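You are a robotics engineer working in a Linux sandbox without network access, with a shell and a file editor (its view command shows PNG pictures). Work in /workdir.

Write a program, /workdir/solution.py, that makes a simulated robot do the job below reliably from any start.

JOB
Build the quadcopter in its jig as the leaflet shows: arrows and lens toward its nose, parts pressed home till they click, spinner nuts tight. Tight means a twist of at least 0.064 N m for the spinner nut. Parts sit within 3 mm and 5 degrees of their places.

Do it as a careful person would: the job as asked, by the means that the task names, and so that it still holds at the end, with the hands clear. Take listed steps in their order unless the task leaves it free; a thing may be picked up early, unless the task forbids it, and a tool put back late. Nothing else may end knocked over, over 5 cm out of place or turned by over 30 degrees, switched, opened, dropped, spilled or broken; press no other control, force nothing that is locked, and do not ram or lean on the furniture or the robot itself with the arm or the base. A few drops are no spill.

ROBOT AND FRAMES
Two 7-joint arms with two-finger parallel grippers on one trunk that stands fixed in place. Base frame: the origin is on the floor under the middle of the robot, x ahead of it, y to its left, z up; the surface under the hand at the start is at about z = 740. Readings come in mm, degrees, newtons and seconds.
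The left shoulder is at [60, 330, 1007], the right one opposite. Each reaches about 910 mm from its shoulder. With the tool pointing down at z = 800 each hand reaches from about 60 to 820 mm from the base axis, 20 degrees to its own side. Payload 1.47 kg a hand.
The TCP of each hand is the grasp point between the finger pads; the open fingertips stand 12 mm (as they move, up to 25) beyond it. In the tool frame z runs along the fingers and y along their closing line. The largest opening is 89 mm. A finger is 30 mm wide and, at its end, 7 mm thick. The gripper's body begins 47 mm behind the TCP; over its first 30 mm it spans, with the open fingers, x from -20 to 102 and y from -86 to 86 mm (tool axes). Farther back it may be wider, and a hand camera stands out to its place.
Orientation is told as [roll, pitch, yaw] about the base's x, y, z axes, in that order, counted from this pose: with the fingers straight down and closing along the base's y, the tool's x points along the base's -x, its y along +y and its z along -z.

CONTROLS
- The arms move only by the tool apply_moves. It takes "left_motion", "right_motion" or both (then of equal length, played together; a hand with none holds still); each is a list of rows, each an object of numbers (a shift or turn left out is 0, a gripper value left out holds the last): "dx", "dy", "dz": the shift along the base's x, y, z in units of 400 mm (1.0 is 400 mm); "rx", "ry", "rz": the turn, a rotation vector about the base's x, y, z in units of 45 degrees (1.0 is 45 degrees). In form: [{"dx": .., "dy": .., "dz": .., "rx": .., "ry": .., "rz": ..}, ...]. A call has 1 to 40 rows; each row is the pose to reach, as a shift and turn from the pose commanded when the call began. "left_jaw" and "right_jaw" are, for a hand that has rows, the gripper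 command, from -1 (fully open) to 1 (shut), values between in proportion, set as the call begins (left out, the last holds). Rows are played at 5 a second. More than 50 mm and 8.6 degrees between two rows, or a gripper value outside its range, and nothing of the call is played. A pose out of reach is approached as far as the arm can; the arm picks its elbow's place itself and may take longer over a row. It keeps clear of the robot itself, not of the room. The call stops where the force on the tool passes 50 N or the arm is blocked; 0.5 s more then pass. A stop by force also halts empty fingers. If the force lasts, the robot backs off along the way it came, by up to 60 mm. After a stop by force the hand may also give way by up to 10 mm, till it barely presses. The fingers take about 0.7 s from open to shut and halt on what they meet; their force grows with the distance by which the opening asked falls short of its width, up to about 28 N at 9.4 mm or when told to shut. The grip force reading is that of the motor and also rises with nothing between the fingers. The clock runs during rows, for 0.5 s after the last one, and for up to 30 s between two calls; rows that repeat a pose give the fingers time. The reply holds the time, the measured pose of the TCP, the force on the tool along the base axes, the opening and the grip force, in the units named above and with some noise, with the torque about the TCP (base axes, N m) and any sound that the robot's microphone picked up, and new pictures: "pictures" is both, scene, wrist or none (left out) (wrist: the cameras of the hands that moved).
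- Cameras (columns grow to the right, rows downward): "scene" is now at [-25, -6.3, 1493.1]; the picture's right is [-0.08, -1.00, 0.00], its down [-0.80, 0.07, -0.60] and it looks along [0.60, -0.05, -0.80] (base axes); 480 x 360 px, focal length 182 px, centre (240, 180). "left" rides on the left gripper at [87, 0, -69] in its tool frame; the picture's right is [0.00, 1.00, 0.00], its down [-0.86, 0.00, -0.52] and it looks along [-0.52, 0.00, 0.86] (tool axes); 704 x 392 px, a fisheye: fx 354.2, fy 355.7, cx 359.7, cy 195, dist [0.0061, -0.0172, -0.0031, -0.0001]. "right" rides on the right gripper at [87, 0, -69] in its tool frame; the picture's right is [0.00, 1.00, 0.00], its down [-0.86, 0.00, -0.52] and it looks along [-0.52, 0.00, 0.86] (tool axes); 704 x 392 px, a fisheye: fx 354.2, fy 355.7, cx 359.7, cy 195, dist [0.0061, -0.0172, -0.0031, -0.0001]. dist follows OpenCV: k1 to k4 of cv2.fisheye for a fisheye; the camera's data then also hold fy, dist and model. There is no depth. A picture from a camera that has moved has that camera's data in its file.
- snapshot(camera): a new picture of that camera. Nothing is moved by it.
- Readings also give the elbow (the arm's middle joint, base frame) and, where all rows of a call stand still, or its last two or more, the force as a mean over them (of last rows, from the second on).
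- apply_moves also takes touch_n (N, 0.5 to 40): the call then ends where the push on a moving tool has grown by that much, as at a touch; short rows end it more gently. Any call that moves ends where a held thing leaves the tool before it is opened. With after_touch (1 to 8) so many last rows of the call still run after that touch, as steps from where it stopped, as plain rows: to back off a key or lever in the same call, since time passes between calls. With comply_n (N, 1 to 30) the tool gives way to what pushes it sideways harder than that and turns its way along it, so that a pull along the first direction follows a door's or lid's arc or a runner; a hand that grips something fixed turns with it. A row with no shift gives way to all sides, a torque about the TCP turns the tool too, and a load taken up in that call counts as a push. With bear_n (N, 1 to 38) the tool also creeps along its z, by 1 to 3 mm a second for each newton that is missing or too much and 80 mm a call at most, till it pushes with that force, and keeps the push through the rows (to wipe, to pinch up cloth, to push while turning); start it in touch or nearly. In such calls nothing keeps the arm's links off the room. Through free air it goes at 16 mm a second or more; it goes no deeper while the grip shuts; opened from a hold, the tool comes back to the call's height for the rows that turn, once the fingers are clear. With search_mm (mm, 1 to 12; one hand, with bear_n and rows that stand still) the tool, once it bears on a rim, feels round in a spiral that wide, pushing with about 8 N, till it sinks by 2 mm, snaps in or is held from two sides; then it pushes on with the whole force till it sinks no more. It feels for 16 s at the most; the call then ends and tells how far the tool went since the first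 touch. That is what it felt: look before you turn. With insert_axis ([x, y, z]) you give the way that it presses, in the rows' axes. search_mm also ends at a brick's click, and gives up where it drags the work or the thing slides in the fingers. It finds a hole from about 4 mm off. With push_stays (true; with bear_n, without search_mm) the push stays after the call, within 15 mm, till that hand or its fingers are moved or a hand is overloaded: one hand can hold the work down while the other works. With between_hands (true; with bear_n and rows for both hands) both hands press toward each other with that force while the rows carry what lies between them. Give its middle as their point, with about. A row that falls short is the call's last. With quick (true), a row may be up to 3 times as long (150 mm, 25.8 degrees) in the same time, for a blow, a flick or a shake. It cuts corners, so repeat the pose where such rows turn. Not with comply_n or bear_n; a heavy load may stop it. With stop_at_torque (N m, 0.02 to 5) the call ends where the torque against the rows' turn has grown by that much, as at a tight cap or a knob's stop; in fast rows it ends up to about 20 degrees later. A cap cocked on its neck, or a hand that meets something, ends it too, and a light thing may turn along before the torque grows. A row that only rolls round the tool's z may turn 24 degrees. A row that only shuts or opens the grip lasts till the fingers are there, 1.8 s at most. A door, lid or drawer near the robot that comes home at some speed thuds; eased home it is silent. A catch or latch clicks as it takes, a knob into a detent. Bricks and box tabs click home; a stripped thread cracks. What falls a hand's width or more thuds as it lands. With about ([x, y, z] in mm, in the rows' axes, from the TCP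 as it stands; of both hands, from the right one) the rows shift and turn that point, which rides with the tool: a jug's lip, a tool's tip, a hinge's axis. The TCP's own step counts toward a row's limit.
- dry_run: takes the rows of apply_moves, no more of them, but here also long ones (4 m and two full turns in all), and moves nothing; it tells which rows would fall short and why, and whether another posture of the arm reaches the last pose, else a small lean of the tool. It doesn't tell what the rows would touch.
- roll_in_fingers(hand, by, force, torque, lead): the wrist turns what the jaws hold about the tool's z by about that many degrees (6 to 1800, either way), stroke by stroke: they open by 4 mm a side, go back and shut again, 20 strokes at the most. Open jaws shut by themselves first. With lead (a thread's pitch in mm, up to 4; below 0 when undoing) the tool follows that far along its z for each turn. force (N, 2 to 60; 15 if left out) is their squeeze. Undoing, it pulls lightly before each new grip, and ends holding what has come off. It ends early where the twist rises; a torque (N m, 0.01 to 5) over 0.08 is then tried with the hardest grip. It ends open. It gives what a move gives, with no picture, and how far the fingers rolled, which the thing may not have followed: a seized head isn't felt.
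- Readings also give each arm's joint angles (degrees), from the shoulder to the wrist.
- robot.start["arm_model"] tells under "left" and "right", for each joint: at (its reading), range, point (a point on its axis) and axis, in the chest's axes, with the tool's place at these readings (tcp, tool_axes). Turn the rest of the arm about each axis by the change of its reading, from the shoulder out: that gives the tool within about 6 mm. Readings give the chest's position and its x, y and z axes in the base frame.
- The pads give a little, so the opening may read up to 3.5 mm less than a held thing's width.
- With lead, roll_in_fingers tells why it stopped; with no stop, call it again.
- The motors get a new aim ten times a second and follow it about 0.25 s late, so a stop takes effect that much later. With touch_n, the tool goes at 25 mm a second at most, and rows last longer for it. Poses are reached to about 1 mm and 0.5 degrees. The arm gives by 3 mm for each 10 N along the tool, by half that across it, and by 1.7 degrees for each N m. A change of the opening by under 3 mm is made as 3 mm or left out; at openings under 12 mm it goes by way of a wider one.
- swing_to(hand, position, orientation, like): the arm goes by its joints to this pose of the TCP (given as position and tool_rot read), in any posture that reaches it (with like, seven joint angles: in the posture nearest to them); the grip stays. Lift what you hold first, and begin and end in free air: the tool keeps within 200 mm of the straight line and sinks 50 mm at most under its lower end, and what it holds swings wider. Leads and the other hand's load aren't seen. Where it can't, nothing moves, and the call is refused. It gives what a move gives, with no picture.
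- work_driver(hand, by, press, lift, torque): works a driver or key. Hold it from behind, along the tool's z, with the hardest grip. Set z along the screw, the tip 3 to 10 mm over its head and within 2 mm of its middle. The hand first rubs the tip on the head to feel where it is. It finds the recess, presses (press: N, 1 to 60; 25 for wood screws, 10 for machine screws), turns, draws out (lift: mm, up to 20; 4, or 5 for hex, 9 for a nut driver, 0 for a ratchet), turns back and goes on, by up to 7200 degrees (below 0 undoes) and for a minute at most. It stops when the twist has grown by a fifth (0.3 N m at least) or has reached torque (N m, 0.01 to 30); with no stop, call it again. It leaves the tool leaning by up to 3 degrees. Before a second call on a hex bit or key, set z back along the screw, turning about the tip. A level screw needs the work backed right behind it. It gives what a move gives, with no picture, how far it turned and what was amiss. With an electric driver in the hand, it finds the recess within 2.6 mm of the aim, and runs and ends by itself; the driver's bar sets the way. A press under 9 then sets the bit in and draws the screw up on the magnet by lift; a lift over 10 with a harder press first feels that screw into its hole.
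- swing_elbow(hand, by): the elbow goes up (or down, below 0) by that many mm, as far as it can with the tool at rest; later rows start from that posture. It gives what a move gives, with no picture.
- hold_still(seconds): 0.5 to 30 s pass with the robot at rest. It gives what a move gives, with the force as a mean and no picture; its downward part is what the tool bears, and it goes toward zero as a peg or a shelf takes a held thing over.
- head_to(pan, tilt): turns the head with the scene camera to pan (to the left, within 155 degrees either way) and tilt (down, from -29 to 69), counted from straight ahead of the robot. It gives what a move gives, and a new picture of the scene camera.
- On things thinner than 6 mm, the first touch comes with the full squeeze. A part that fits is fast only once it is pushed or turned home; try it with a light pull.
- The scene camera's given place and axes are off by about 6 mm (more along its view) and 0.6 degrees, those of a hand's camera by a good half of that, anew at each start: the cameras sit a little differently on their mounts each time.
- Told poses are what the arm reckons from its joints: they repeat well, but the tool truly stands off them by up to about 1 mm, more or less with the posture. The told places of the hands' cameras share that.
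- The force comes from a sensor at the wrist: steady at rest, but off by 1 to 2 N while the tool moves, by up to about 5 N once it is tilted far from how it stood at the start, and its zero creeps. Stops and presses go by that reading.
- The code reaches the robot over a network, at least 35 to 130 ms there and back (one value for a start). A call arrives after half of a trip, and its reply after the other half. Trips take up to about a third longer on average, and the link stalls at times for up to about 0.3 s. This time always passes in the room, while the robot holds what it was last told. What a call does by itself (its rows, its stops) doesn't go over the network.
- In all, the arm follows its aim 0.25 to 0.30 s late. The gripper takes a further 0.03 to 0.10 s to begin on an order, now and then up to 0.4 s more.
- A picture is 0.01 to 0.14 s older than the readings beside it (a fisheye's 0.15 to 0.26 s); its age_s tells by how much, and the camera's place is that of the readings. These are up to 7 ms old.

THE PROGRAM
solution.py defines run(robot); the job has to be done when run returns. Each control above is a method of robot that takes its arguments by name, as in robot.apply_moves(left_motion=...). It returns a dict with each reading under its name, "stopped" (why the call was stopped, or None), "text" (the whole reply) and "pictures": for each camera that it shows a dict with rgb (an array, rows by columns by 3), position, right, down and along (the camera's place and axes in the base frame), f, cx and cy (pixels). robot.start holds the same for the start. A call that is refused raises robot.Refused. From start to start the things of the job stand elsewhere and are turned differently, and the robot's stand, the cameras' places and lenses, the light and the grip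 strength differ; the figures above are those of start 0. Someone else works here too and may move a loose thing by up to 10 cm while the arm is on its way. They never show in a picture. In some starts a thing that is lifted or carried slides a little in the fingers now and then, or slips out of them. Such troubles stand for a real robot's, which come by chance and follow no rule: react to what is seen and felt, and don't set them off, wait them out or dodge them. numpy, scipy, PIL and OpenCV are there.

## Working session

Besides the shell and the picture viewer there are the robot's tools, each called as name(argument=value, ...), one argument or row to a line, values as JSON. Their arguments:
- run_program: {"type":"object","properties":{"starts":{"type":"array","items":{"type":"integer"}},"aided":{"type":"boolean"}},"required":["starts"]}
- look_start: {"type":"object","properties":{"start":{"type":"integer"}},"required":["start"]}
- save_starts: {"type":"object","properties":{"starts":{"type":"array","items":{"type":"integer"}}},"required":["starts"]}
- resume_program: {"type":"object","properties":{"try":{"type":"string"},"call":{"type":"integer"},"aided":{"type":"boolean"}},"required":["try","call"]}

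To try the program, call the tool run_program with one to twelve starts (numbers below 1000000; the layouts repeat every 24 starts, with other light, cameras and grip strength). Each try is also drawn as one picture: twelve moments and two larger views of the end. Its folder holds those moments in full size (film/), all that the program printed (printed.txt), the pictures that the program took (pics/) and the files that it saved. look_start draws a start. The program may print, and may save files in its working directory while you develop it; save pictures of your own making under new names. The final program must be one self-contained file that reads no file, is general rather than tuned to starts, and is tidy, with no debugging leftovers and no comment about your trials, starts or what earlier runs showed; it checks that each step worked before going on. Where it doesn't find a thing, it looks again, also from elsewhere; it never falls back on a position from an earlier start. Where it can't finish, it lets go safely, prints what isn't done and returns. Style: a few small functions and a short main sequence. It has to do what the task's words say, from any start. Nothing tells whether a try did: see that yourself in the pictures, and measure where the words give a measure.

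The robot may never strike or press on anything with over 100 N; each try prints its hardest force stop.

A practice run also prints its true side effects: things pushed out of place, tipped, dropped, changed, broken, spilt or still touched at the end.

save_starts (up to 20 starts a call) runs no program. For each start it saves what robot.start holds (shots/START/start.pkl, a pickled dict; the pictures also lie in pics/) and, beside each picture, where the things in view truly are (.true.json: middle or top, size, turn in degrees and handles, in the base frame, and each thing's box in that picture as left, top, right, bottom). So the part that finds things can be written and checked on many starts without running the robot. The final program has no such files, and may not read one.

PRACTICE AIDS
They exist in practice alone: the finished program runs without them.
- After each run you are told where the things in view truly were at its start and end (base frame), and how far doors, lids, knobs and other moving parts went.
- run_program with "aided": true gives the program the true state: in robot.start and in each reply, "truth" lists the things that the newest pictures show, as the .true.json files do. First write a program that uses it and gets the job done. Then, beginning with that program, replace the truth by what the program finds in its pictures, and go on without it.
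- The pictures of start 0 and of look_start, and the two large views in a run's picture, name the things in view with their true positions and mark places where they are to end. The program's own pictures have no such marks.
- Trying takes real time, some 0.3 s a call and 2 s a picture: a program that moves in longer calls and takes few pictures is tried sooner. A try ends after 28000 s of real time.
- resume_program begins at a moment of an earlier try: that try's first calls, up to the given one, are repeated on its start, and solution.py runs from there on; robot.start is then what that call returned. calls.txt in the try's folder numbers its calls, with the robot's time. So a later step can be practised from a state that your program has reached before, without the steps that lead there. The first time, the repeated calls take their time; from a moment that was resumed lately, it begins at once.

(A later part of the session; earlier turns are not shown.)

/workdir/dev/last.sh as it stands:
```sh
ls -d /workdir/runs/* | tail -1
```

```bash
cd /workdir && cut -c1-200 $(sh dev/last.sh)/printed.txt | grep -vE "^(snap|right_|chest|head|left_|left joi|right joi)" | sed -e 's/  */ /g' -e 's/stopped in row/STOP/' -e 's/(.* hand): the force.*/touch/'
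```

```text
left -> [665. -31. 796.9] [ -0.1 0. -179.7] got [665.5, -30.9, 796.7] [-0.2, 0.1, -179.7] F [-2.7, 1.7, 9.9] w 40.0 28.0 M [0.23, 0.13, 0.01] 49.7
left -> [665.5 -30.9 796.7] [ -0.2 0.1 -179.7] got [665.7, -30.9, 796.7] [-0.1, 0.2, -179.7] F [-6.0, 3.8, 15.3] w 40.0 27.4 M [0.26, 0.19, -0.01] 52.1
left -> [665.7 -30.9 796.7] [ -0.1 0.2 -179.7] got [666.0, -31.0, 796.3] [0.0, 0.3, -179.8] F [-9.9, 6.5, 21.4] w 40.0 27.8 M [0.22, 0.18, -0.06] 54.5
left -> [666. -31. 796.3] [ 0. 0.3 -179.8] got [667.4, -30.8, 792.3] [0.1, 0.6, -179.9] F [-12.3, 8.5, 30.3] w 40.0 27.4 M [0.39, 0.35, 0.03] 56.9
clock: 56.9
left -> [667.4 -30.8 795.3] [ 0.1 0.6 -179.9] got [667.5, -30.8, 792.3] [0.1, 0.5, -179.9] F [-9.0, 6.6, 25.8] w 40.0 27.9 M [0.25, 0.26, -0.03] 59.1
left -> [667.4 -30.8 795.3] [ 0.1 0.6 -179.9] got [667.5, -30.6, 792.4] [0.0, 0.5, -179.9] F [-0.3, 0.0, 0.1] w 50.1 0.1 M [0.0, -0.04, 0.0] 61.8
left -> [667.4 -30.8 885.3] [ 0.1 0.6 -179.9] got [664.7, -30.2, 860.2] [0.0, 0.0, -180.0] F [-0.2, -0.1, 0.2] w 50.1 0.1 M [0.01, -0.04, -0.01] 63.6
left swing [ 400. 330. 1000.] [ 0. 0. 180.] [ -0. -27. 0. 137. -0. 70. -0.] got [400.3, 329.3, 999.5] [0.0, 0.1, -180.0] [0.0, -26.6, 0.1, 136.9, 0.0, 69.6, 0.1] None 66.9 1.4
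right swing [ 449.7 -107.3 861.1] [ -0. -30. 76.] [ 24. -2. 0. 144. 53. 29. 83.] got [449.9, -107.0, 861.1] [-0.1, -30.0, 76.1] [20.4, -1.6, 3.7, 143.5, 53.7, 29.3, 82.3] None 69.3 0.9
right -> [ 449.7 -107.3 861.1] [ -0. -30. 76.] got [449.7, -107.2, 860.9] [0.1, -30.0, 75.9] F [-0.3, 0.9, 0.2] w 38.1 0.0 M [-0.12, -0.03, -0.07] 71.4
right -> [ 449.7 -107.3 786.1] [ -0. -30. 76.] got [450.4, -107.1, 786.4] [0.1, -30.1, 75.9] F [0.3, 1.0, 0.4] w 38.1 0.1 M [-0.14, 0.02, -0.03] 72.4
right -> [ 449.7 -107.3 771.1] [ -0. -30. 76.] got [449.8, -107.4, 771.3] [0.1, -30.0, 75.9] F [0.0, 0.8, 0.5] w 38.1 0.0 M [-0.14, 0.0, -0.05] 73.6
right -> [ 449.7 -107.3 771.1] [ -0. -30. 76.] got [449.8, -107.5, 771.2] [0.1, -30.0, 75.9] F [-0.1, 1.0, 0.3] w 23.5 27.6 M [-0.16, -0.01, -0.05] 75.4
right -> [ 449.7 -107.3 861.1] [ -0. -30. 76.] got [449.1, -107.7, 860.2] [0.1, -29.9, 75.9] F [-0.3, 0.9, -0.4] w 23.5 27.8 M [-0.08, -0.04, -0.07] 76.4
right -> [ 370.5 -133.5 857.9] [ 0. 60. 120.] got [370.7, -133.2, 858.5] [-0.1, 60.2, 119.9] F [-1.8, 0.1, 0.5] w 23.5 27.6 M [0.16, -0.07, 0.24] 80.8
right -> [ 370.5 -133.5 777.9] [ 0. 60. 120.] got [370.4, -133.0, 777.7] [0.1, 60.1, 120.0] F [-1.6, 0.2, -0.3] w 23.5 27.8 M [0.05, -0.1, 0.2] 82.0
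right -> [ 370.5 -133.5 764.9] [ 0. 60. 120.] got [370.0, -133.4, 767.0] [0.1, 60.1, 120.0] F [-1.8, 0.6, 0.7] w 23.5 28.3 M [0.1, -0.07, 0.21] STOP 7 touch
right -> [ 370. -133.4 767. ] [ 0.1 60.1 120. ] got [370.0, -133.4, 767.0] [0.1, 60.1, 120.0] F [-1.7, 0.4, 0.5] w 37.5 0.1 M [0.11, -0.06, 0.21] 85.9
right -> [ 357. -110.9 782. ] [ 0.1 60.1 120. ] got [357.0, -110.9, 782.7] [0.0, 60.0, 119.9] F [-1.6, 0.3, 0.0] w 37.5 0.0 M [0.06, -0.1, 0.21] 88.0
right -> [ 357. -110.9 872. ] [ 0.1 60.1 120. ] got [356.9, -111.5, 871.9] [0.2, 59.9, 120.2] F [-1.4, 0.4, 0.1] w 37.5 0.2 M [0.06, -0.08, 0.17] 89.0
right -> [ 400. -250. 900.] [ 0. 0. 70.] got [400.6, -250.1, 900.6] [-0.3, -0.3, 70.2] F [-0.3, -0.2, -0.2] w 37.5 0.2 M [0.05, -0.04, 0.01] 91.6
right swing [ 474. -332.2 859.1] [ -0. -10. 64.] [ -4. -3. 0. 141. 15. 39. 101.] got [474.4, -332.8, 859.4] [0.3, -10.0, 64.0] [-2.1, -3.0, -1.7, 140.9, 14.7, 39.5, 101.0] None 92.9 0.7
right -> [ 474. -332.2 859.1] [ -0. -10. 64.] got [473.5, -331.9, 859.5] [0.2, -10.0, 63.9] F [-0.3, 0.4, 0.0] w 29.7 0.1 M [-0.05, -0.05, -0.02] 94.7
right -> [ 474. -332.2 784.1] [ -0. -10. 64.] got [474.7, -332.4, 784.3] [0.3, -10.0, 63.9] F [0.0, 0.5, 0.2] w 29.7 0.0 M [-0.08, 0.0, -0.01] 95.7
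right -> [ 474. -332.2 769.1] [ -0. -10. 64.] got [474.1, -332.1, 769.5] [0.3, -10.0, 63.9] F [-0.5, 0.3, 0.0] w 29.7 0.1 M [-0.04, -0.08, -0.02] 96.9
right -> [ 474. -332.2 769.1] [ -0. -10. 64.] got [474.1, -332.2, 769.5] [0.2, -10.0, 63.9] F [-0.4, 0.3, 0.0] w 15.7 27.6 M [-0.03, -0.06, -0.01] 98.7
right -> [ 474. -332.2 859.1] [ -0. -10. 64.] got [473.3, -332.7, 859.1] [0.2, -10.0, 63.9] F [0.1, 0.2, 0.0] w 15.7 28.1 M [-0.03, 0.01, -0.01] 99.7
right -> [ 371.9 -205.9 856.8] [ 0. 68. 120.] got [372.2, -205.6, 857.5] [-1.0, 68.1, 119.0] F [-1.7, 0.5, 0.4] w 15.7 28.1 M [0.13, -0.05, 0.22] 103.9
right -> [ 371.9 -205.9 776.8] [ 0. 68. 120.] got [371.2, -205.7, 776.9] [-0.7, 68.0, 119.4] F [-2.0, 0.3, 0.4] w 15.7 28.5 M [0.14, -0.05, 0.26] 105.0
right -> [ 371.9 -205.9 763.8] [ 0. 68. 120.] got [372.0, -206.1, 765.4] [-0.5, 68.0, 119.5] F [-1.8, 0.4, 1.4] w 15.7 28.0 M [0.14, -0.04, 0.24] STOP 7 touch
right -> [ 372. -206.1 765.4] [ -0.5 68. 119.5] got [372.0, -206.1, 765.5] [-0.5, 68.0, 119.5] F [-1.9, 0.7, 0.7] w 29.7 0.0 M [0.14, -0.03, 0.23] 109.0
right -> [ 358.1 -182. 776.6] [ -0.5 68. 119.5] got [357.5, -182.3, 776.6] [-0.6, 67.9, 119.5] F [-2.0, 0.5, 0.2] w 29.7 0.1 M [0.09, -0.07, 0.26] 111.0
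right -> [ 358.1 -182. 866.6] [ -0.5 68. 119.5] got [357.7, -181.9, 866.9] [-0.5, 67.8, 119.6] F [-1.9, -0.1, 0.6] w 30.0 0.1 M [0.15, -0.06, 0.3] 112.0
right -> [ 400. -200. 860.] [ 0. 0. 90.] got [400.3, -199.6, 860.3] [0.0, 0.0, 90.3] F [-0.5, 0.4, -0.1] w 30.0 0.1 M [-0.06, -0.07, 0.0] 114.7
{'name': 'brushless motor', 'centre': [378.0, -149.0, 758.0], 'size': [24.0, 24.0, 36.0], 'yaw': 130.0, 'tilt': 0, 'foot_top_z': [740.0, 776.0]}
{'name': 'spinner nut', 'centre': [380.0, -220.0, 750.0], 'size': [16.0, 16.0, 19.0], 'yaw': 119.0, 'tilt': 0, 'foot_top_z': [740.0, 759.0]}
{'name': 'flight controller', 'centre': [412.0, 143.0, 744.0], 'size': [40.0, 40.0, 8.0], 'yaw': 38.0, 'tilt': 0, 'foot_top_z': [740.0, 748.0]}
right -> [ 378. -149. 833.3] [ 0. 0. 180.] got [378.2, -148.7, 833.6] [0.1, 0.1, -179.5] F [-0.3, -0.3, -0.1] w 30.0 0.1 M [0.06, -0.04, 0.0] 118.9
right -> [ 378. -149. 833.3] [ 0. 0. 180.] got [378.0, -148.8, 833.6] [0.1, 0.0, -179.6] F [-0.5, 0.0, 0.1] w 38.1 0.0 M [0.01, -0.08, 0.01] 120.7
right -> [ 378. -149. 773.3] [ 0. 0. 180.] got [378.0, -149.3, 773.9] [0.1, 0.0, -179.6] F [-0.1, 0.0, 0.2] w 38.1 0.2 M [0.02, -0.03, 0.0] 123.7
right -> [ 378. -149. 773.3] [ 0. 0. 180.] got [377.7, -149.5, 773.5] [0.1, 0.0, -179.6] F [-0.3, -0.3, 0.0] w 24.1 28.1 M [0.04, -0.05, 0.01] 125.5
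right -> [ 378. -149. 863.3] [ 0. 0. 180.] got [377.5, -148.8, 863.3] [0.1, 0.0, -179.6] F [-0.6, 0.0, -0.1] w 24.1 27.8 M [0.01, -0.08, 0.01] 126.5
right -> [ 598.7 -104.4 871.3] [ 0. 0. 180.] got [599.1, -104.1, 871.6] [0.1, 0.0, -179.6] F [-0.3, 0.3, -0.1] w 24.1 27.3 M [-0.03, -0.07, 0.01] 128.3
right -> [ 598.7 -104.4 816.3] [ 0. 0. 180.] got [598.5, -104.2, 816.1] [0.1, 0.0, -179.6] F [-0.3, -0.2, -0.3] w 24.1 28.3 M [0.02, -0.04, 0.0] 129.9
right -> [ 600.7 -104.4 810.3] [ 0. 0. 180.] got [600.3, -103.9, 810.0] [0.1, 0.1, -179.6] F [-0.5, -0.2, -0.3] w 24.1 27.1 M [0.05, -0.06, 0.0] 132.4
right -> [ 600.7 -104.4 803.3] [ 0. 0. 180.] got [600.2, -104.0, 806.1] [0.1, 0.0, -179.6] F [-0.7, -0.1, -0.1] w 24.1 27.9 M [0.0, -0.05, 0.01] STOP 7 touch
right -> [ 600.7 -104.4 810.3] [ 0. 0. 180.] got [601.3, -105.3, 810.1] [0.1, 0.0, 179.9] F [-0.6, 0.1, -0.2] w 24.1 28.1 M [-0.01, -0.08, 0.0] 135.3
right -> [ 599.7 -104.4 810.3] [ 0. 0. 180.] got [600.4, -104.9, 810.2] [0.1, 0.0, 179.9] F [-0.5, 0.0, -0.4] w 24.1 28.5 M [0.01, -0.07, 0.0] 136.5
right -> [ 599.7 -104.4 803.3] [ 0. 0. 180.] got [599.6, -104.7, 805.5] [0.1, 0.0, 179.9] F [-0.8, 0.1, 0.0] w 24.1 27.6 M [-0.03, -0.08, 0.01] STOP 7 touch
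right -> [ 599.7 -104.4 810.3] [ 0. 0. 180.] got [600.4, -104.0, 809.8] [0.1, 0.0, 179.9] F [-0.5, 0.3, -0.2] w 24.1 27.9 M [-0.04, -0.08, 0.01] 139.4
right -> [ 597.7 -104.4 810.3] [ 0. 0. 180.] got [598.0, -104.2, 810.3] [0.1, 0.0, 179.9] F [-0.5, 0.1, -0.2] w 24.1 28.1 M [-0.01, -0.06, 0.01] 140.6
right -> [ 597.7 -104.4 803.3] [ 0. 0. 180.] got [598.5, -104.2, 802.8] [0.1, 0.0, 179.9] F [-0.6, 0.3, -0.1] w 24.1 27.6 M [-0.03, -0.1, 0.01] 142.6
right -> [ 597.7 -104.4 810.3] [ 0. 0. 180.] got [598.3, -104.3, 810.4] [0.1, 0.0, 179.9] F [-0.4, -0.1, -0.5] w 24.1 28.0 M [0.01, -0.06, -0.01] 143.5
right -> [ 596.7 -104.4 810.3] [ 0. 0. 180.] got [597.4, -104.3, 810.4] [0.1, 0.0, 179.9] F [-0.5, -0.3, -0.4] w 24.1 28.4 M [0.04, -0.06, -0.01] 144.7
right -> [ 596.7 -104.4 803.3] [ 0. 0. 180.] got [597.7, -104.1, 803.7] [0.1, 0.2, 179.9] F [2.0, 0.3, 0.4] w 24.1 27.7 M [0.01, -0.16, 0.0] 146.7
right -> [ 596.7 -104.4 810.3] [ 0. 0. 180.] got [597.1, -104.0, 810.7] [0.1, 0.0, 179.9] F [-0.9, 0.0, -0.3] w 24.1 28.3 M [0.01, -0.13, 0.0] 147.6
right -> [ 598.7 -102.4 810.3] [ 0. 0. 180.] got [599.1, -102.1, 810.2] [0.1, 0.0, 179.9] F [-0.2, -0.4, -0.5] w 24.1 28.1 M [0.07, -0.03, 0.0] 148.9
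right -> [ 598.7 -102.4 803.3] [ 0. 0. 180.] got [599.5, -102.6, 806.0] [0.1, 0.0, 179.9] F [-0.8, -0.8, 0.0] w 24.1 28.0 M [0.05, -0.09, 0.02] STOP 7 touch
right -> [ 598.7 -102.4 810.3] [ 0. 0. 180.] got [598.1, -102.3, 810.7] [-0.4, 0.0, 179.9] F [-0.8, -0.2, -0.4] w 24.1 28.0 M [0.02, -0.12, 0.0] 151.8
right -> [ 598.7 -103.4 810.3] [ 0. 0. 180.] got [598.1, -103.4, 810.5] [-0.4, 0.0, 179.9] F [-0.4, -0.3, -0.4] w 24.1 27.8 M [0.04, -0.06, 0.0] 153.0
right -> [ 598.7 -103.4 803.3] [ 0. 0. 180.] got [598.3, -103.5, 803.9] [-0.4, 0.0, 179.9] F [-0.6, -0.3, 0.0] w 24.1 28.3 M [0.03, -0.11, 0.0] 155.0
right -> [ 598.7 -103.4 810.3] [ 0. 0. 180.] got [598.2, -102.6, 810.6] [-0.4, 0.1, 179.9] F [-0.5, -0.3, -0.5] w 24.1 28.1 M [0.05, -0.07, -0.01] 155.8
right -> [ 598.7 -105.4 810.3] [ 0. 0. 180.] got [598.1, -104.7, 810.4] [-0.4, 0.0, 179.9] F [-0.6, -0.4, -0.3] w 24.1 28.2 M [0.07, -0.08, 0.01] 157.0
right -> [ 598.7 -105.4 803.3] [ 0. 0. 180.] got [598.0, -105.1, 803.5] [-0.4, 0.0, 179.9] F [-0.5, 0.5, -0.2] w 24.1 27.6 M [0.0, -0.1, 0.01] 159.0
right -> [ 598.7 -105.4 810.3] [ 0. 0. 180.] got [598.2, -105.2, 810.5] [-0.4, 0.0, 179.9] F [-0.8, -0.2, -0.2] w 24.1 28.2 M [0.04, -0.11, 0.0] 159.8
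right -> [ 598.7 -106.4 810.3] [ 0. 0. 180.] got [598.5, -105.9, 811.0] [-0.4, 0.0, 179.9] F [-0.6, -0.2, -0.5] w 24.1 27.5 M [0.03, -0.09, 0.0] 161.1
right -> [ 598.7 -106.4 803.3] [ 0. 0. 180.] got [598.3, -105.3, 805.6] [-0.4, 0.0, 179.9] F [-0.3, 0.2, -0.9] w 24.1 28.0 M [0.09, -0.12, 0.0] STOP 7 touch
right -> [ 598.7 -106.4 810.3] [ 0. 0. 180.] got [599.4, -107.6, 810.0] [0.1, 0.0, 179.8] F [-0.5, -0.2, -0.6] w 24.1 27.9 M [0.03, -0.07, 0.01] 164.1
right -> [ 598.7 -104.4 810.3] [ 0. 0. 180.] got [598.1, -105.2, 809.7] [0.1, 0.0, 179.9] F [-0.7, -0.2, -0.4] w 24.1 28.1 M [0.04, -0.11, 0.01] 165.3
right -> [ 598.7 -104.4 803.3] [ 0. 0. 180.] got [598.4, -104.8, 803.2] [0.1, 0.0, 179.9] F [-0.8, 0.1, -0.4] w 24.1 27.6 M [0.07, -0.11, 0.02] 167.4
right -> [ 598.7 -104.4 810.3] [ 0. 0. 180.] got [598.6, -104.9, 810.4] [0.1, 0.0, 179.9] F [-0.6, -0.3, -0.2] w 24.1 27.8 M [0.06, -0.08, 0.01] 168.2
right -> [ 598.7 -104.4 798.3] [ 0. 0. 180.] got [599.1, -104.6, 802.8] [0.1, 0.0, 179.9] F [-0.8, -0.1, 0.4] w 24.1 27.5 M [0.05, -0.06, 0.02] STOP 12 touch
right -> [ 599.1 -104.6 802.8] [ 0.1 0. 179.9] got [599.3, -104.3, 802.5] [0.0, 0.2, 179.9] F [-4.2, -1.2, 10.4] w 24.1 28.1 M [0.01, 0.03, 0.0] 173.6
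right -> [ 599.3 -104.3 802.5] [ 0. 0.2 179.9] got [599.4, -104.0, 802.4] [0.0, 0.2, 179.9] F [-7.2, -2.4, 15.6] w 24.1 28.6 M [-0.02, 0.07, 0.01] 176.0
right -> [ 599.4 -104. 802.4] [ 0. 0.2 179.9] got [600.1, -104.2, 798.9] [0.0, 0.3, 179.8] F [-10.5, -4.0, 21.4] w 24.1 28.2 M [-0.04, 0.12, -0.04] 178.4
 TEXT ['heard: snap']
right -> [ 600.1 -104.2 798.9] [ 0. 0.3 179.8] got [600.1, -104.2, 798.9] [0.0, 0.3, 179.8] F [-14.3, -5.0, 29.4] w 24.1 27.8 M [-0.06, 0.26, -0.04] 180.8
right -> [ 600.1 -104.2 801.9] [ 0. 0.3 179.8] got [600.1, -104.1, 798.9] [0.0, 0.3, 179.8] F [-13.1, -5.4, 26.7] w 24.1 27.7 M [-0.03, 0.23, -0.04] 183.1
right -> [ 600.1 -104.2 801.9] [ 0. 0.3 179.8] got [600.0, -104.3, 799.0] [0.0, 0.3, 179.8] F [-0.7, -0.2, -0.2] w 35.6 0.1 M [0.04, -0.1, 0.01] 185.7
right -> [ 600.1 -104.2 861.9] [ 0. 0.3 179.8] got [598.0, -105.5, 843.0] [0.1, 0.2, -179.7] F [-0.9, -0.3, -0.6] w 35.6 0.0 M [0.05, -0.13, 0.01] 186.9
```

```bash
cd /workdir; ls; ls src dev runs; cat src/10_geometry.py; cat src/20_shapes.py
```

```text
dev
pics
runs
shots
solution.py
src
start0
v
dev:
ba.py
cal1.pkl
last.sh
lib0.py
lib1.py
m1.py
m2.py
m3.py
m4.py
meas.py
mont.py
summ.py
vis.py

runs:
002_start1
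004_start1
005_start1
006_start1
007_start1
008_start1

src:
10_geometry.py
20_shapes.py
"""Builds the quadcopter in its jig, step by step as its leaflet shows.

Parts are found by fitting their shapes to the pictures of the hand cameras. Each one is picked up,
set down and taken again until it is upright and within reach, then fitted, pressed home and checked.
Lengths are in mm and angles in degrees. A pose is a 4 x 4 matrix.
"""
from collections import namedtuple
from functools import lru_cache
from itertools import product

import cv2
import numpy as np
from scipy import ndimage
from scipy.spatial import ConvexHull
from scipy.spatial.transform import Rotation

TABLE = 740.0
UP = np.array([0.0, 0.0, 1.0])


# ---------------------------------------------------------------- poses

def unit(v):
    return v / (np.linalg.norm(v, axis=-1, keepdims=True) + 1e-12)


def shift(x=0.0, y=0.0, z=0.0):
    pose = np.eye(4)
    pose[:3, 3] = x, y, z
    return pose


def turn(x=0.0, y=0.0, z=0.0):
    """The pose that turns by this rotation vector."""
    pose = np.eye(4)
    pose[:3, :3] = Rotation.from_rotvec([x, y, z], degrees=True).as_matrix()
    return pose


def inverse(pose):
    return np.linalg.inv(pose)


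def carry(pose, points):
    return np.asarray(points) @ pose[:3, :3].T + pose[:3, 3]


def turn_between(a, b):
    """The rotation vector, in base axes, that takes pose a to pose b."""
    return Rotation.from_matrix(b[:3, :3] @ a[:3, :3].T).as_rotvec(degrees=True)


def angle(u, v):
    return np.degrees(np.arccos(np.clip(unit(u) @ unit(v), -1, 1)))


def distance(a, b):
    return np.linalg.norm(a[:3, 3] - b[:3, 3])


def heading(v):
    return np.degrees(np.arctan2(v[1], v[0]))


DOWN = turn(y=180)


def pose_of(position, orientation):
    pose = shift(*position)
    pose[:3, :3] = Rotation.from_euler("xyz", orientation, degrees=True).as_matrix()
    return pose @ DOWN


def orientation_of(pose):
    return Rotation.from_matrix((pose @ DOWN)[:3, :3]).as_euler("xyz", degrees=True)


# ---------------------------------------------------------------- shapes

def box(x, y, z):
    """The corners of a box. Each argument is a span, or a size that is centred on zero."""
    return np.array(list(product(*[(-s / 2, s / 2) if np.isscalar(s) else s for s in (x, y, z)])), float)


def circle(radius, z, x=0.0, y=0.0, sides=24):
    a = np.arange(sides) * 2 * np.pi / sides
    return np.c_[x + radius * np.cos(a), y + radius * np.sin(a), np.full(sides, z)]


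def lathe(*profile, x=0.0, y=0.0, sides=24):
    """The corners of a round body, from pairs of radius and height."""
    return np.vstack([circle(radius, z, x, y, sides) for radius, z in profile])


def rod(radius, z0, z1, x=0.0, y=0.0, sides=24):
    return lathe((radius, z0), (radius, z1), x=x, y=y, sides=sides)


def rectangle(x, y, z):
    return box(x, y, (z, z))[[0, 2, 6, 4]]


def along(a, b, pitch):
    n = max(1, round(np.linalg.norm(b - a) / pitch))
    return a + (b - a) * ((np.arange(n) + 0.5) / n)[:, None]


class Solid:
    """A convex body of one colour."""

    def __init__(self, colour, corners):
        self.colour, self.hull = colour, ConvexHull(corners)
        self.corners = corners[self.hull.vertices]
        self.planes = np.unique(self.hull.equations.round(6), axis=0)
        self.middle = (corners.min(0) + corners.max(0)) / 2
        self.radius = np.linalg.norm(corners - self.middle, axis=1).max()

    def edges(self):
        """Each edge as its two ends and the normals of its two faces."""
        hull = self.hull
        for i, (corners, others) in enumerate(zip(hull.simplices, hull.neighbors)):
            for k, j in enumerate(others):
                n, m = hull.equations[i, :3], hull.equations[j, :3]
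                if j > i and n @ m < 0.9999:
                    yield *hull.points[np.delete(corners, k)], n, m

    def skin(self, pitch):
        """Points spread evenly over the surface, and their normals."""
        a, b, c = self.hull.points[self.hull.simplices].transpose(1, 0, 2)
        area = np.cumsum(np.linalg.norm(np.cross(b - a, c - a), axis=1) / 2)
        k = np.arange(max(8, int(area[-1] / pitch ** 2))) + 0.5
        face = np.searchsorted(area, k / len(k) * area[-1])
        u, v = np.sqrt(k * 0.7549 % 1)[:, None], (k * 0.5698 % 1)[:, None]
        return a[face] * (1 - u) + b[face] * u * (1 - v) + c[face] * u * v, self.hull.equations[face, :3]

    def hides(self, eye, points):
        """Which of the points lie behind or within this body, seen from the eye."""
        ray = points - eye
        to = self.middle - eye
        share = np.clip(ray @ to / (ray * ray).sum(1), 0, 1)
        near = np.flatnonzero(((ray * share[:, None] - to) ** 2).sum(1) < self.radius ** 2)
        hidden = np.zeros(len(points), bool)
        if len(near):
            start = self.planes[:, :3] @ eye + self.planes[:, 3] + 0.1
            rate = ray[near] @ self.planes[:, :3].T + 1e-9
            cut = -start / rate
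            hidden[near] = np.where(rate < 0, cut, 0).max(1) < np.minimum(np.where(rate > 0, cut, 1).min(1), 1)
        return hidden

    def depth(self, points):
        """How far within this body the points lie; below zero outside it."""
        return -(points @ self.planes[:, :3].T + self.planes[:, 3]).max(1)


class Shape:
    """Convex bodies and closed lines drawn on them, sampled to be compared with pictures."""

    def __init__(self, solids, lines=(), pitch=1.2):
        self.solids = [Solid(*solid) for solid in solids]
        edges = [edge for solid in self.solids for edge in solid.edges()]
        for line, normal in lines:
            edges += [(a, b, normal, normal) for a, b in zip(line, np.roll(line, -1, 0))]
        rows = np.array([np.r_[p, unit(b - a), n, m] for a, b, n, m in edges for p in along(a, b, pitch)])
        self.points, self.tangents, self.face_a, self.face_b = np.split(rows, 4, axis=1)
        bend = (self.face_a * self.face_b).sum(1)
        self.sharp = (bend < 0.6) | (bend > 0.99995)
        skins = [solid.skin(1.5 * pitch) for solid in self.solids]
        skin, normals = (np.vstack(column) for column in zip(*skins))
        colours = np.repeat([solid.colour for solid in self.solids], [len(s[0]) for s in skins])
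        bare = np.max([solid.depth(skin + 0.2 * normals) for solid in self.solids], 0) < 0
        self.skin, self.normals, self.colours = skin[bare], normals[bare], colours[bare]
        self.corners = np.vstack([solid.corners for solid in self.solids])
        self.middle = (self.corners.min(0) + self.corners.max(0)) / 2
        self.radius = np.linalg.norm(self.corners - self.middle, axis=1).max()

    def hides(self, pose, eye, points):
        back = inverse(pose)
        eye, points = carry(back, eye), carry(back, points)
        return np.any([solid.hides(eye, points) for solid in self.solids], 0)

    def outline(self, pose, eye):
        """The points and tangents, in the shape's own axes, of the edges that show from the eye."""
        sight = unit(carry(inverse(pose), eye) - self.points)
        a, b = (sight * self.face_a).sum(1), (sight * self.face_b).sum(1)
        shows = (a * b < 0) | (self.sharp & (a > 0.15) & (b > 0.15))
        shows[shows] = ~self.hides(pose, eye, carry(pose, self.points[shows]))
        return self.points[shows], self.tangents[shows]

    def faces(self, pose, eye):
        """Which points of the skin show from the eye."""
        shows = (unit(carry(inverse(pose), eye) - self.skin) * self.normals).sum(1) > 0.25
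        shows[shows] = ~self.hides(pose, eye, carry(pose, self.skin[shows]))
        return shows
```

```bash
cd /workdir; cat dev/lib0.py dev/lib1.py; cat dev/meas.py; cat dev/vis.py; cat dev/last.sh; cat dev/mont.py
```

```text
import numpy as np, pickle, time
from scipy.spatial.transform import Rotation as Rot
np.set_printoptions(precision=2,suppress=True,linewidth=200)
R0=np.diag([-1.,1,-1])
def rmat(rpy): return Rot.from_euler('xyz',rpy,degrees=True).as_matrix()@R0
def rpy(R): return Rot.from_matrix(R@R0).as_euler('xyz',degrees=True)
def unit(v): return v/np.linalg.norm(v,axis=-1,keepdims=True)
def ik(side,P,R):
    sg=-1 if side=='left' else 1
    S=np.array([60,-330*sg,1007.]); z=R[:,2]
    f=unit(P-S)
    l1,l2=np.hypot(52.5,293),np.hypot(77.5,342.5)
    for _ in range(25):
        n=unit(f-(f@z)*z)
        W=P-246.8*z-76*n-S
        d=np.linalg.norm(W); az=np.arctan2(W[1],W[0]); el=np.arccos(W[2]/d)
        dd=min(d,l1+l2-1e-6)
        a=np.arccos((l1*l1+dd*dd-l2*l2)/(2*l1*dd)); b=np.arccos((l2*l2+dd*dd-l1*l1)/(2*l2*dd))
        q2=el-a-np.arctan2(52.5,293); pf=el+b+np.arctan2(77.5,342.5)
        f=np.array([np.sin(pf)*np.cos(az),np.sin(pf)*np.sin(az),np.cos(pf)])
    y0=np.array([-np.sin(az),np.cos(az),0]); y6=unit(np.cross(f,z))
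    q5=np.arctan2(np.cross(y0,y6)@f,y0@y6); q6=np.arccos(f@z); q7=np.arctan2(np.cross(n,R[:,0])@z,n@R[:,0])
    return np.degrees([sg*az,q2,0,pf-q2,sg*q5,q6,sg*q7]), l1+l2-d
class H:
    def __init__(s,robot):
        s.r=robot; s.last=robot.start; s.n=0; s.log=[]
        s.cmd={h:(np.array(robot.start[h+'_position']),rmat(robot.start[h+'_tool_rot'])) for h in('left','right')}
    def go(s,h,p,R=None,step=45,ang=8,hold=0,**kw):
        p0,Rc=s.cmd[h]; p=np.array(p,float); R=Rc if R is None else R
        rv=Rot.from_matrix(R@Rc.T).as_rotvec(degrees=True); d=p-p0
        n=max(1,int(np.ceil(max(np.linalg.norm(d)/step,np.linalg.norm(rv)/ang))))
        rows=[dict(zip(('dx','dy','dz','rx','ry','rz'),map(float,np.r_[d*i/n/400,rv*i/n/45]))) for i in range(1,n+1)]
        rows+=[rows[-1]]*hold
        if 'jaw' in kw: kw[h+'_jaw']=kw.pop('jaw')
        t=time.time()
        s.last=s.r.apply_moves(**{h+'_motion':rows},**kw)
        s.cmd[h]=(p,R)
        print(h,'->',p.round(1),rpy(R).round(1),'got',s.last[h+'_position'],s.last[h+'_tool_rot'],'F',s.last[h+'_ft_force'],'w',s.last[h+'_grip_width'],s.last[h+'_finger_force'],'M',s.last[h+'_moment'],(s.last['stopped'] or '')[:90],s.last['clock'])
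        if s.last['stopped']: s.sync(h)
        return s.last
    def swing(s,h,p,R):
        p=np.array(p,float); q,m=ik(h,p,R); t=time.time()
        if m<3 or abs(q[6])>174: print('no ik',p,q,m); return False
        try: s.last=s.r.swing_to(hand=h,position=p.tolist(),orientation=rpy(R).tolist(),like=q.tolist())
        except s.r.Refused as e: print('refused',p,q,e); return False
        s.cmd[h]=(p,R)
        print(h,'swing',p.round(1),rpy(R).round(1),q.round(0),'got',s.last[h+'_position'],s.last[h+'_tool_rot'],s.last[h+'_joint angles'],s.last['stopped'],s.last['clock'],round(time.time()-t,1))
        return True
    def sync(s,h): s.cmd[h]=(np.array(s.last[h+'_position']),rmat(s.last[h+'_tool_rot']))
    def snap(s,h,tag=''):
        t=time.time()
        s.r.hold_still(seconds=0.5)
        s.last=s.r.snapshot(camera=h); s.log.append((tag,h,s.last)); print('snap',tag,round(time.time()-t,1)); return s.last['pictures'][h]
    def save(s,name): pickle.dump(s.log,open(name,'wb'))
def ext(w): return 25.3-55+np.sqrt(55**2-((w-18)/2)**2)
def P4(h,side): T=np.eye(4); T[:3,3]=h.cmd[side][0]; T[:3,:3]=h.cmd[side][1]; return T
def go(h,side,T,**k):
    r=h.go(side,T[:3,3],T[:3,:3],**k)
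    ex=[l for l in r['text'].split('\n') if not l.startswith(('left','right','clock','chest','head','stopped'))]
    if ex: print('    TEXT',ex)
    return r
def sw(h,side,T): return h.swing(side,T[:3,3],T[:3,:3])
def jaw(h,side,w): return go(h,side,P4(h,side),jaw=1-2*w/89,hold=4)
def up(z): return shift(z=z)
def lying_grasp(centre,head,mid,s0,t,w):
    a=np.array([np.cos(np.radians(head)),np.sin(np.radians(head)),0]); t=np.radians(t)
    part=np.eye(4); part[:3,2]=a; part[:3,0]=UP; part[:3,1]=np.cross(a,UP); part[:3,3]=np.array(centre)-a*mid
    T=np.eye(4); T[:3,2]=-np.cos(t)*UP-np.sin(t)*a; T[:3,0]=a*np.cos(t)-UP*np.sin(t); T[:3,1]=np.cross(T[:3,2],T[:3,0])
    tip=part[:3,3]+a*s0; tip[2]=741.5+15.5*np.sin(t); T[:3,3]=tip-T[:3,2]*ext(w)
    return part,T
def stand(h,side,centre,head,mid,s0,t,w,lean,at,yaw):
    part,T=lying_grasp(centre,head,mid,s0,t,w)
    sw(h,side,up(90)@T); jaw(h,side,w+14); go(h,side,up(15)@T); go(h,side,T,step=8,touch_n=5); jaw(h,side,0); go(h,side,up(90)@T); h.snap(side,'held')
    G=inverse(part)@T
    Q=shift(*at,740.3)@turn(z=yaw)@turn(y=-(90-t-lean))@G
    Q=up(w/2*np.sin(np.radians(90-t-lean)))@Q
    go(h,side,up(90)@Q)
    go(h,side,up(10)@Q); go(h,side,up(-3)@Q,step=2,touch_n=2); jaw(h,side,w+14); h.snap(side,'set'); go(h,side,P4(h,side)@shift(z=-30)); go(h,side,up(90)@P4(h,side))

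def via(h,side,T):
    """joint-interpolated path fed as rows"""
    A=P4(h,side); rv=turn_between(A,T)
    go(h,side,T,hold=2)
"""dev: multi-view fit of parametric shapes and camera mounts"""
import sys,pickle; sys.path.insert(0,'dev')
exec(open('src/10_geometry.py').read()); exec(open('src/20_shapes.py').read())
from vis import grid,lab,load
np.set_printoptions(precision=2,suppress=True,linewidth=200)
class V:
    def __init__(s,p,mount=np.eye(4)):
        s.p=p; s.told=np.eye(4); s.told[:3,:3]=Rotation.from_matrix(np.c_[p['right'],p['down'],p['along']]).as_matrix(); s.told[:3,3]=p['position']
        s.img=cv2.GaussianBlur(p['rgb'].astype('f'),(0,0),0.6); s.set(mount)
    def set(s,m): s.cam=s.told@m; s.eye=s.cam[:3,3]
    def project(s,X):
        p=s.p; x,y,z=np.moveaxis((X-s.eye)@s.cam[:3,:3],-1,0); r=np.hypot(x,y)+1e-9; t=np.arctan2(r,z); k=p['dist']; t2=t*t
        t=t*(1+t2*(k[0]+t2*(k[1]+t2*(k[2]+t2*k[3]))))/r
        return np.stack([p['cx']+p['f']*t*x,p['cy']+p['fy']*t*y],-1)
    def ok(s,uv):
        u,v=uv.T; return (u>20)&(u<684)&(v>4)&(v<388)&~((v>245)&((abs(u-190)<75)|(abs(u-545)<75)))
    def find(s,X,T,sig):
        uv=s.project(X); t=unit(s.project(X+0.1*T)-uv); n=t[:,::-1]*[1,-1]; R=int(2.5*sig)+3
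        o=np.arange(-R,R+0.1,0.5); G=uv[:,None,None]+n[:,None,None]*o[None,None,:,None]+t[:,None,None]*np.array([-1.5,0,1.5])[None,:,None,None]
        G=G.reshape(len(X),-1,2).astype('f'); I=cv2.remap(s.img,G,None,cv2.INTER_CUBIC).reshape(len(X),3,-1,3).mean(1)
        d=I[:,2:]-I[:,:-2]; g=np.linalg.norm(d,axis=2); o=o[1:-1]
        pk=np.zeros_like(g); pk[:,1:-1]=(g[:,1:-1]>=g[:,2:])&(g[:,1:-1]>g[:,:-2])
        st=g/(I[:,1:-1].mean(2)+20); sc=pk*st/(st+0.1)*np.exp(-o**2/2/sig**2); k=np.clip(sc.argmax(1),1,len(o)-2); i=np.arange(len(X))
        a,b,c=g[i,k-1],g[i,k],g[i,k+1]; off=o[k]+0.25*np.clip((a-c)/(a-2*b+c-1e-6),-1,1)
        return uv+n*off[:,None],n,sc[i,k]**2
def mountof(c): return shift(*c[:3])@turn(*c[3:6])
def overlay(v,items,centre,w,h,sc):
    u,vv=v.project(np.array(centre,float)); M=np.array([[sc,0,sc*(w/2-u)],[0,sc,sc*(h/2-vv)]])
    im=np.ascontiguousarray(v.p['rgb'][...,::-1]); im=cv2.warpAffine(im,M,(int(w*sc),int(h*sc)),flags=cv2.INTER_CUBIC)
    im=np.clip(im.astype('f')*max(1,200/np.percentile(im,99.5)),0,255).astype('u1')
    for sh,pose in items:
        P,T=sh.outline(pose,v.eye)
        for q in v.project(carry(pose,P))@M[:,:2].T+M[:,2]: cv2.circle(im,(int(q[0]*16),int(q[1]*16)),10,(255,255,0),-1,cv2.LINE_AA,4)
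    return im
from scipy.optimize import least_squares
def solve(obs,x0,mounts,prior=None,sigs=(6,4,3,2,1.5,1,1)):
    """obs: list of (view, hand, f(x)->(P,T,normal or None)); mounts: f(x,hand)->pose"""
    x=np.array(x0,float)
    for sig in sigs:
        D=[]
        for v,h,f in obs:
            v.set(mounts(x,h)); P,T,*m=f(x,v); ok=v.ok(v.project(P))
            if m: ok&=m[0]
            if ok.sum()<3: continue
            D.append((v,h,f,ok,*v.find(P[ok],T[ok],sig)))
        def res(y):
            out=[]
            for v,h,f,ok,q,n,w in D:
                v.set(mounts(y,h)); out.append(((v.project(f(y,v)[0][ok])-q)*n).sum(1)*np.sqrt(w))
            if prior: out.append(prior(y))
            return np.concatenate(out)
        r=least_squares(res,x,loss='cauchy',f_scale=sig*0.4,max_nfev=6,diff_step=None); x=r.x
    for v,h,f in obs: v.set(mounts(x,h))
    return x,np.median(abs(r.fun))
def loop(pts,n=None):
    P=[];T=[]
    for a,b in zip(pts,np.roll(pts,-1,0)):
        k=n or 1; P.append(a+(b-a)*((np.arange(k)+0.5)/k)[:,None]); T.append(np.tile(unit(b-a),(k,1)))
    return np.vstack(P),np.vstack(T)
def ring(r,z,x=0,y=0,n=32):
    P=circle(r,z,x,y,n); return P,unit(np.roll(P,-1,0)-np.roll(P,1,0))
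def cat(*l): return np.vstack([a[0] for a in l]),np.vstack([a[1] for a in l])
def put(pose,pt): return carry(pose,pt[0]),pt[1]@pose[:3,:3].T
def ortho(views,pose,xs,ys,z,res=0.2,med=False):
    X=np.arange(xs[0],xs[1],res); Y=np.arange(ys[1],ys[0],-res)
    G=carry(pose,np.stack(np.broadcast_arrays(X[None],Y[:,None],float(z)),-1)); A=[];W=[]
    for v in views:
        uv=v.project(G).astype('f'); im=cv2.remap(v.p['rgb'].astype('f'),uv,None,cv2.INTER_CUBIC); w=v.ok(uv.reshape(-1,2)).reshape(uv.shape[:2])
        if w.mean()<0.5: continue
        A.append(im*110/im[w].mean()); W.append(w[...,None])
    im=(np.array(A)*W).sum(0)/np.maximum(np.sum(W,0),1); return np.clip(im[...,::-1]*230/np.percentile(im,99.5),0,255).astype('u1')
def ticks(im,xs,ys,res,step=5):
    im=np.ascontiguousarray(im)
    for x in range(int(np.ceil(xs[0]/step))*step,int(xs[1]),step):
        c=int(round((x-xs[0])/res))
        for y in range(int(np.ceil(ys[0]/step))*step,int(ys[1]),step): r=int(round((ys[1]-y)/res)); im[max(r-1,0):r+1,max(c-1,0):c+1]=(255,255,0)
        if x%(2*step)==0: cv2.putText(im,str(x),(c-8,im.shape[0]-3),0,0.38,(0,255,255))
    for y in range(int(np.ceil(ys[0]/step))*step,int(ys[1]),step):
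        if y%(2*step)==0: cv2.putText(im,str(y),(0,int((ys[1]-y)/res)+4),0,0.38,(0,255,255))
    return im
import numpy as np,cv2,pickle
def proj(p,X):
    X=np.asarray(X,float)-p['position']; x=X@p['right']; y=X@p['down']; z=X@p['along']
    r=np.hypot(x,y)+1e-12; t=np.arctan2(r,z); k=p['dist']; t2=t*t
    td=t*(1+t2*(k[0]+t2*(k[1]+t2*(k[2]+t2*k[3]))))
    return np.stack([p['cx']+p['f']*td*x/r,p['cy']+p['fy']*td*y/r],-1)
def crop(p,X,w,h,sc):
    u,v=proj(p,X); M=np.array([[sc,0,sc*(w/2-u)],[0,sc,sc*(h/2-v)]])
    return cv2.warpAffine(np.ascontiguousarray(p['rgb'][...,::-1]),M,(int(w*sc),int(h*sc)),flags=cv2.INTER_CUBIC)
def grid(ims,cols):
    h=max(i.shape[0] for i in ims); w=max(i.shape[1] for i in ims)
    M=np.zeros((h*((len(ims)+cols-1)//cols),w*cols,3),np.uint8)
    for k,i in enumerate(ims): M[k//cols*h:k//cols*h+i.shape[0],k%cols*w:k%cols*w+i.shape[1]]=i
    return M
def lab(im,t): cv2.putText(im,t,(4,14),0,0.5,(0,255,255),1); return im
def load(f): return [(t,h,r,r['pictures'][h]) for t,h,r in pickle.load(open(f,'rb'))]
ls -d /workdir/runs/* | tail -1
import sys,cv2,numpy as np
out,cols,sc=sys.argv[1],int(sys.argv[2]),float(sys.argv[3])
fs=sys.argv[4:]
rot=False
if fs[0]=='-r': rot=True; fs=fs[1:]
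ims=[]
for f in fs:
    im=cv2.imread(f)
    if rot: im=im[::-1,::-1]
    im=cv2.resize(im,None,fx=sc,fy=sc,interpolation=cv2.INTER_CUBIC if sc>1 else cv2.INTER_AREA)
    cv2.putText(im,f.split('/')[-1][:-4],(4,14),0,0.5,(0,255,255),1)
    ims.append(im)
h=max(i.shape[0] for i in ims); w=max(i.shape[1] for i in ims)
M=np.zeros((h*((len(ims)+cols-1)//cols),w*cols,3),np.uint8)
for k,i in enumerate(ims): M[k//cols*h:k//cols*h+i.shape[0],k%cols*w:k%cols*w+i.shape[1]]=i
cv2.imwrite(out,M)
```

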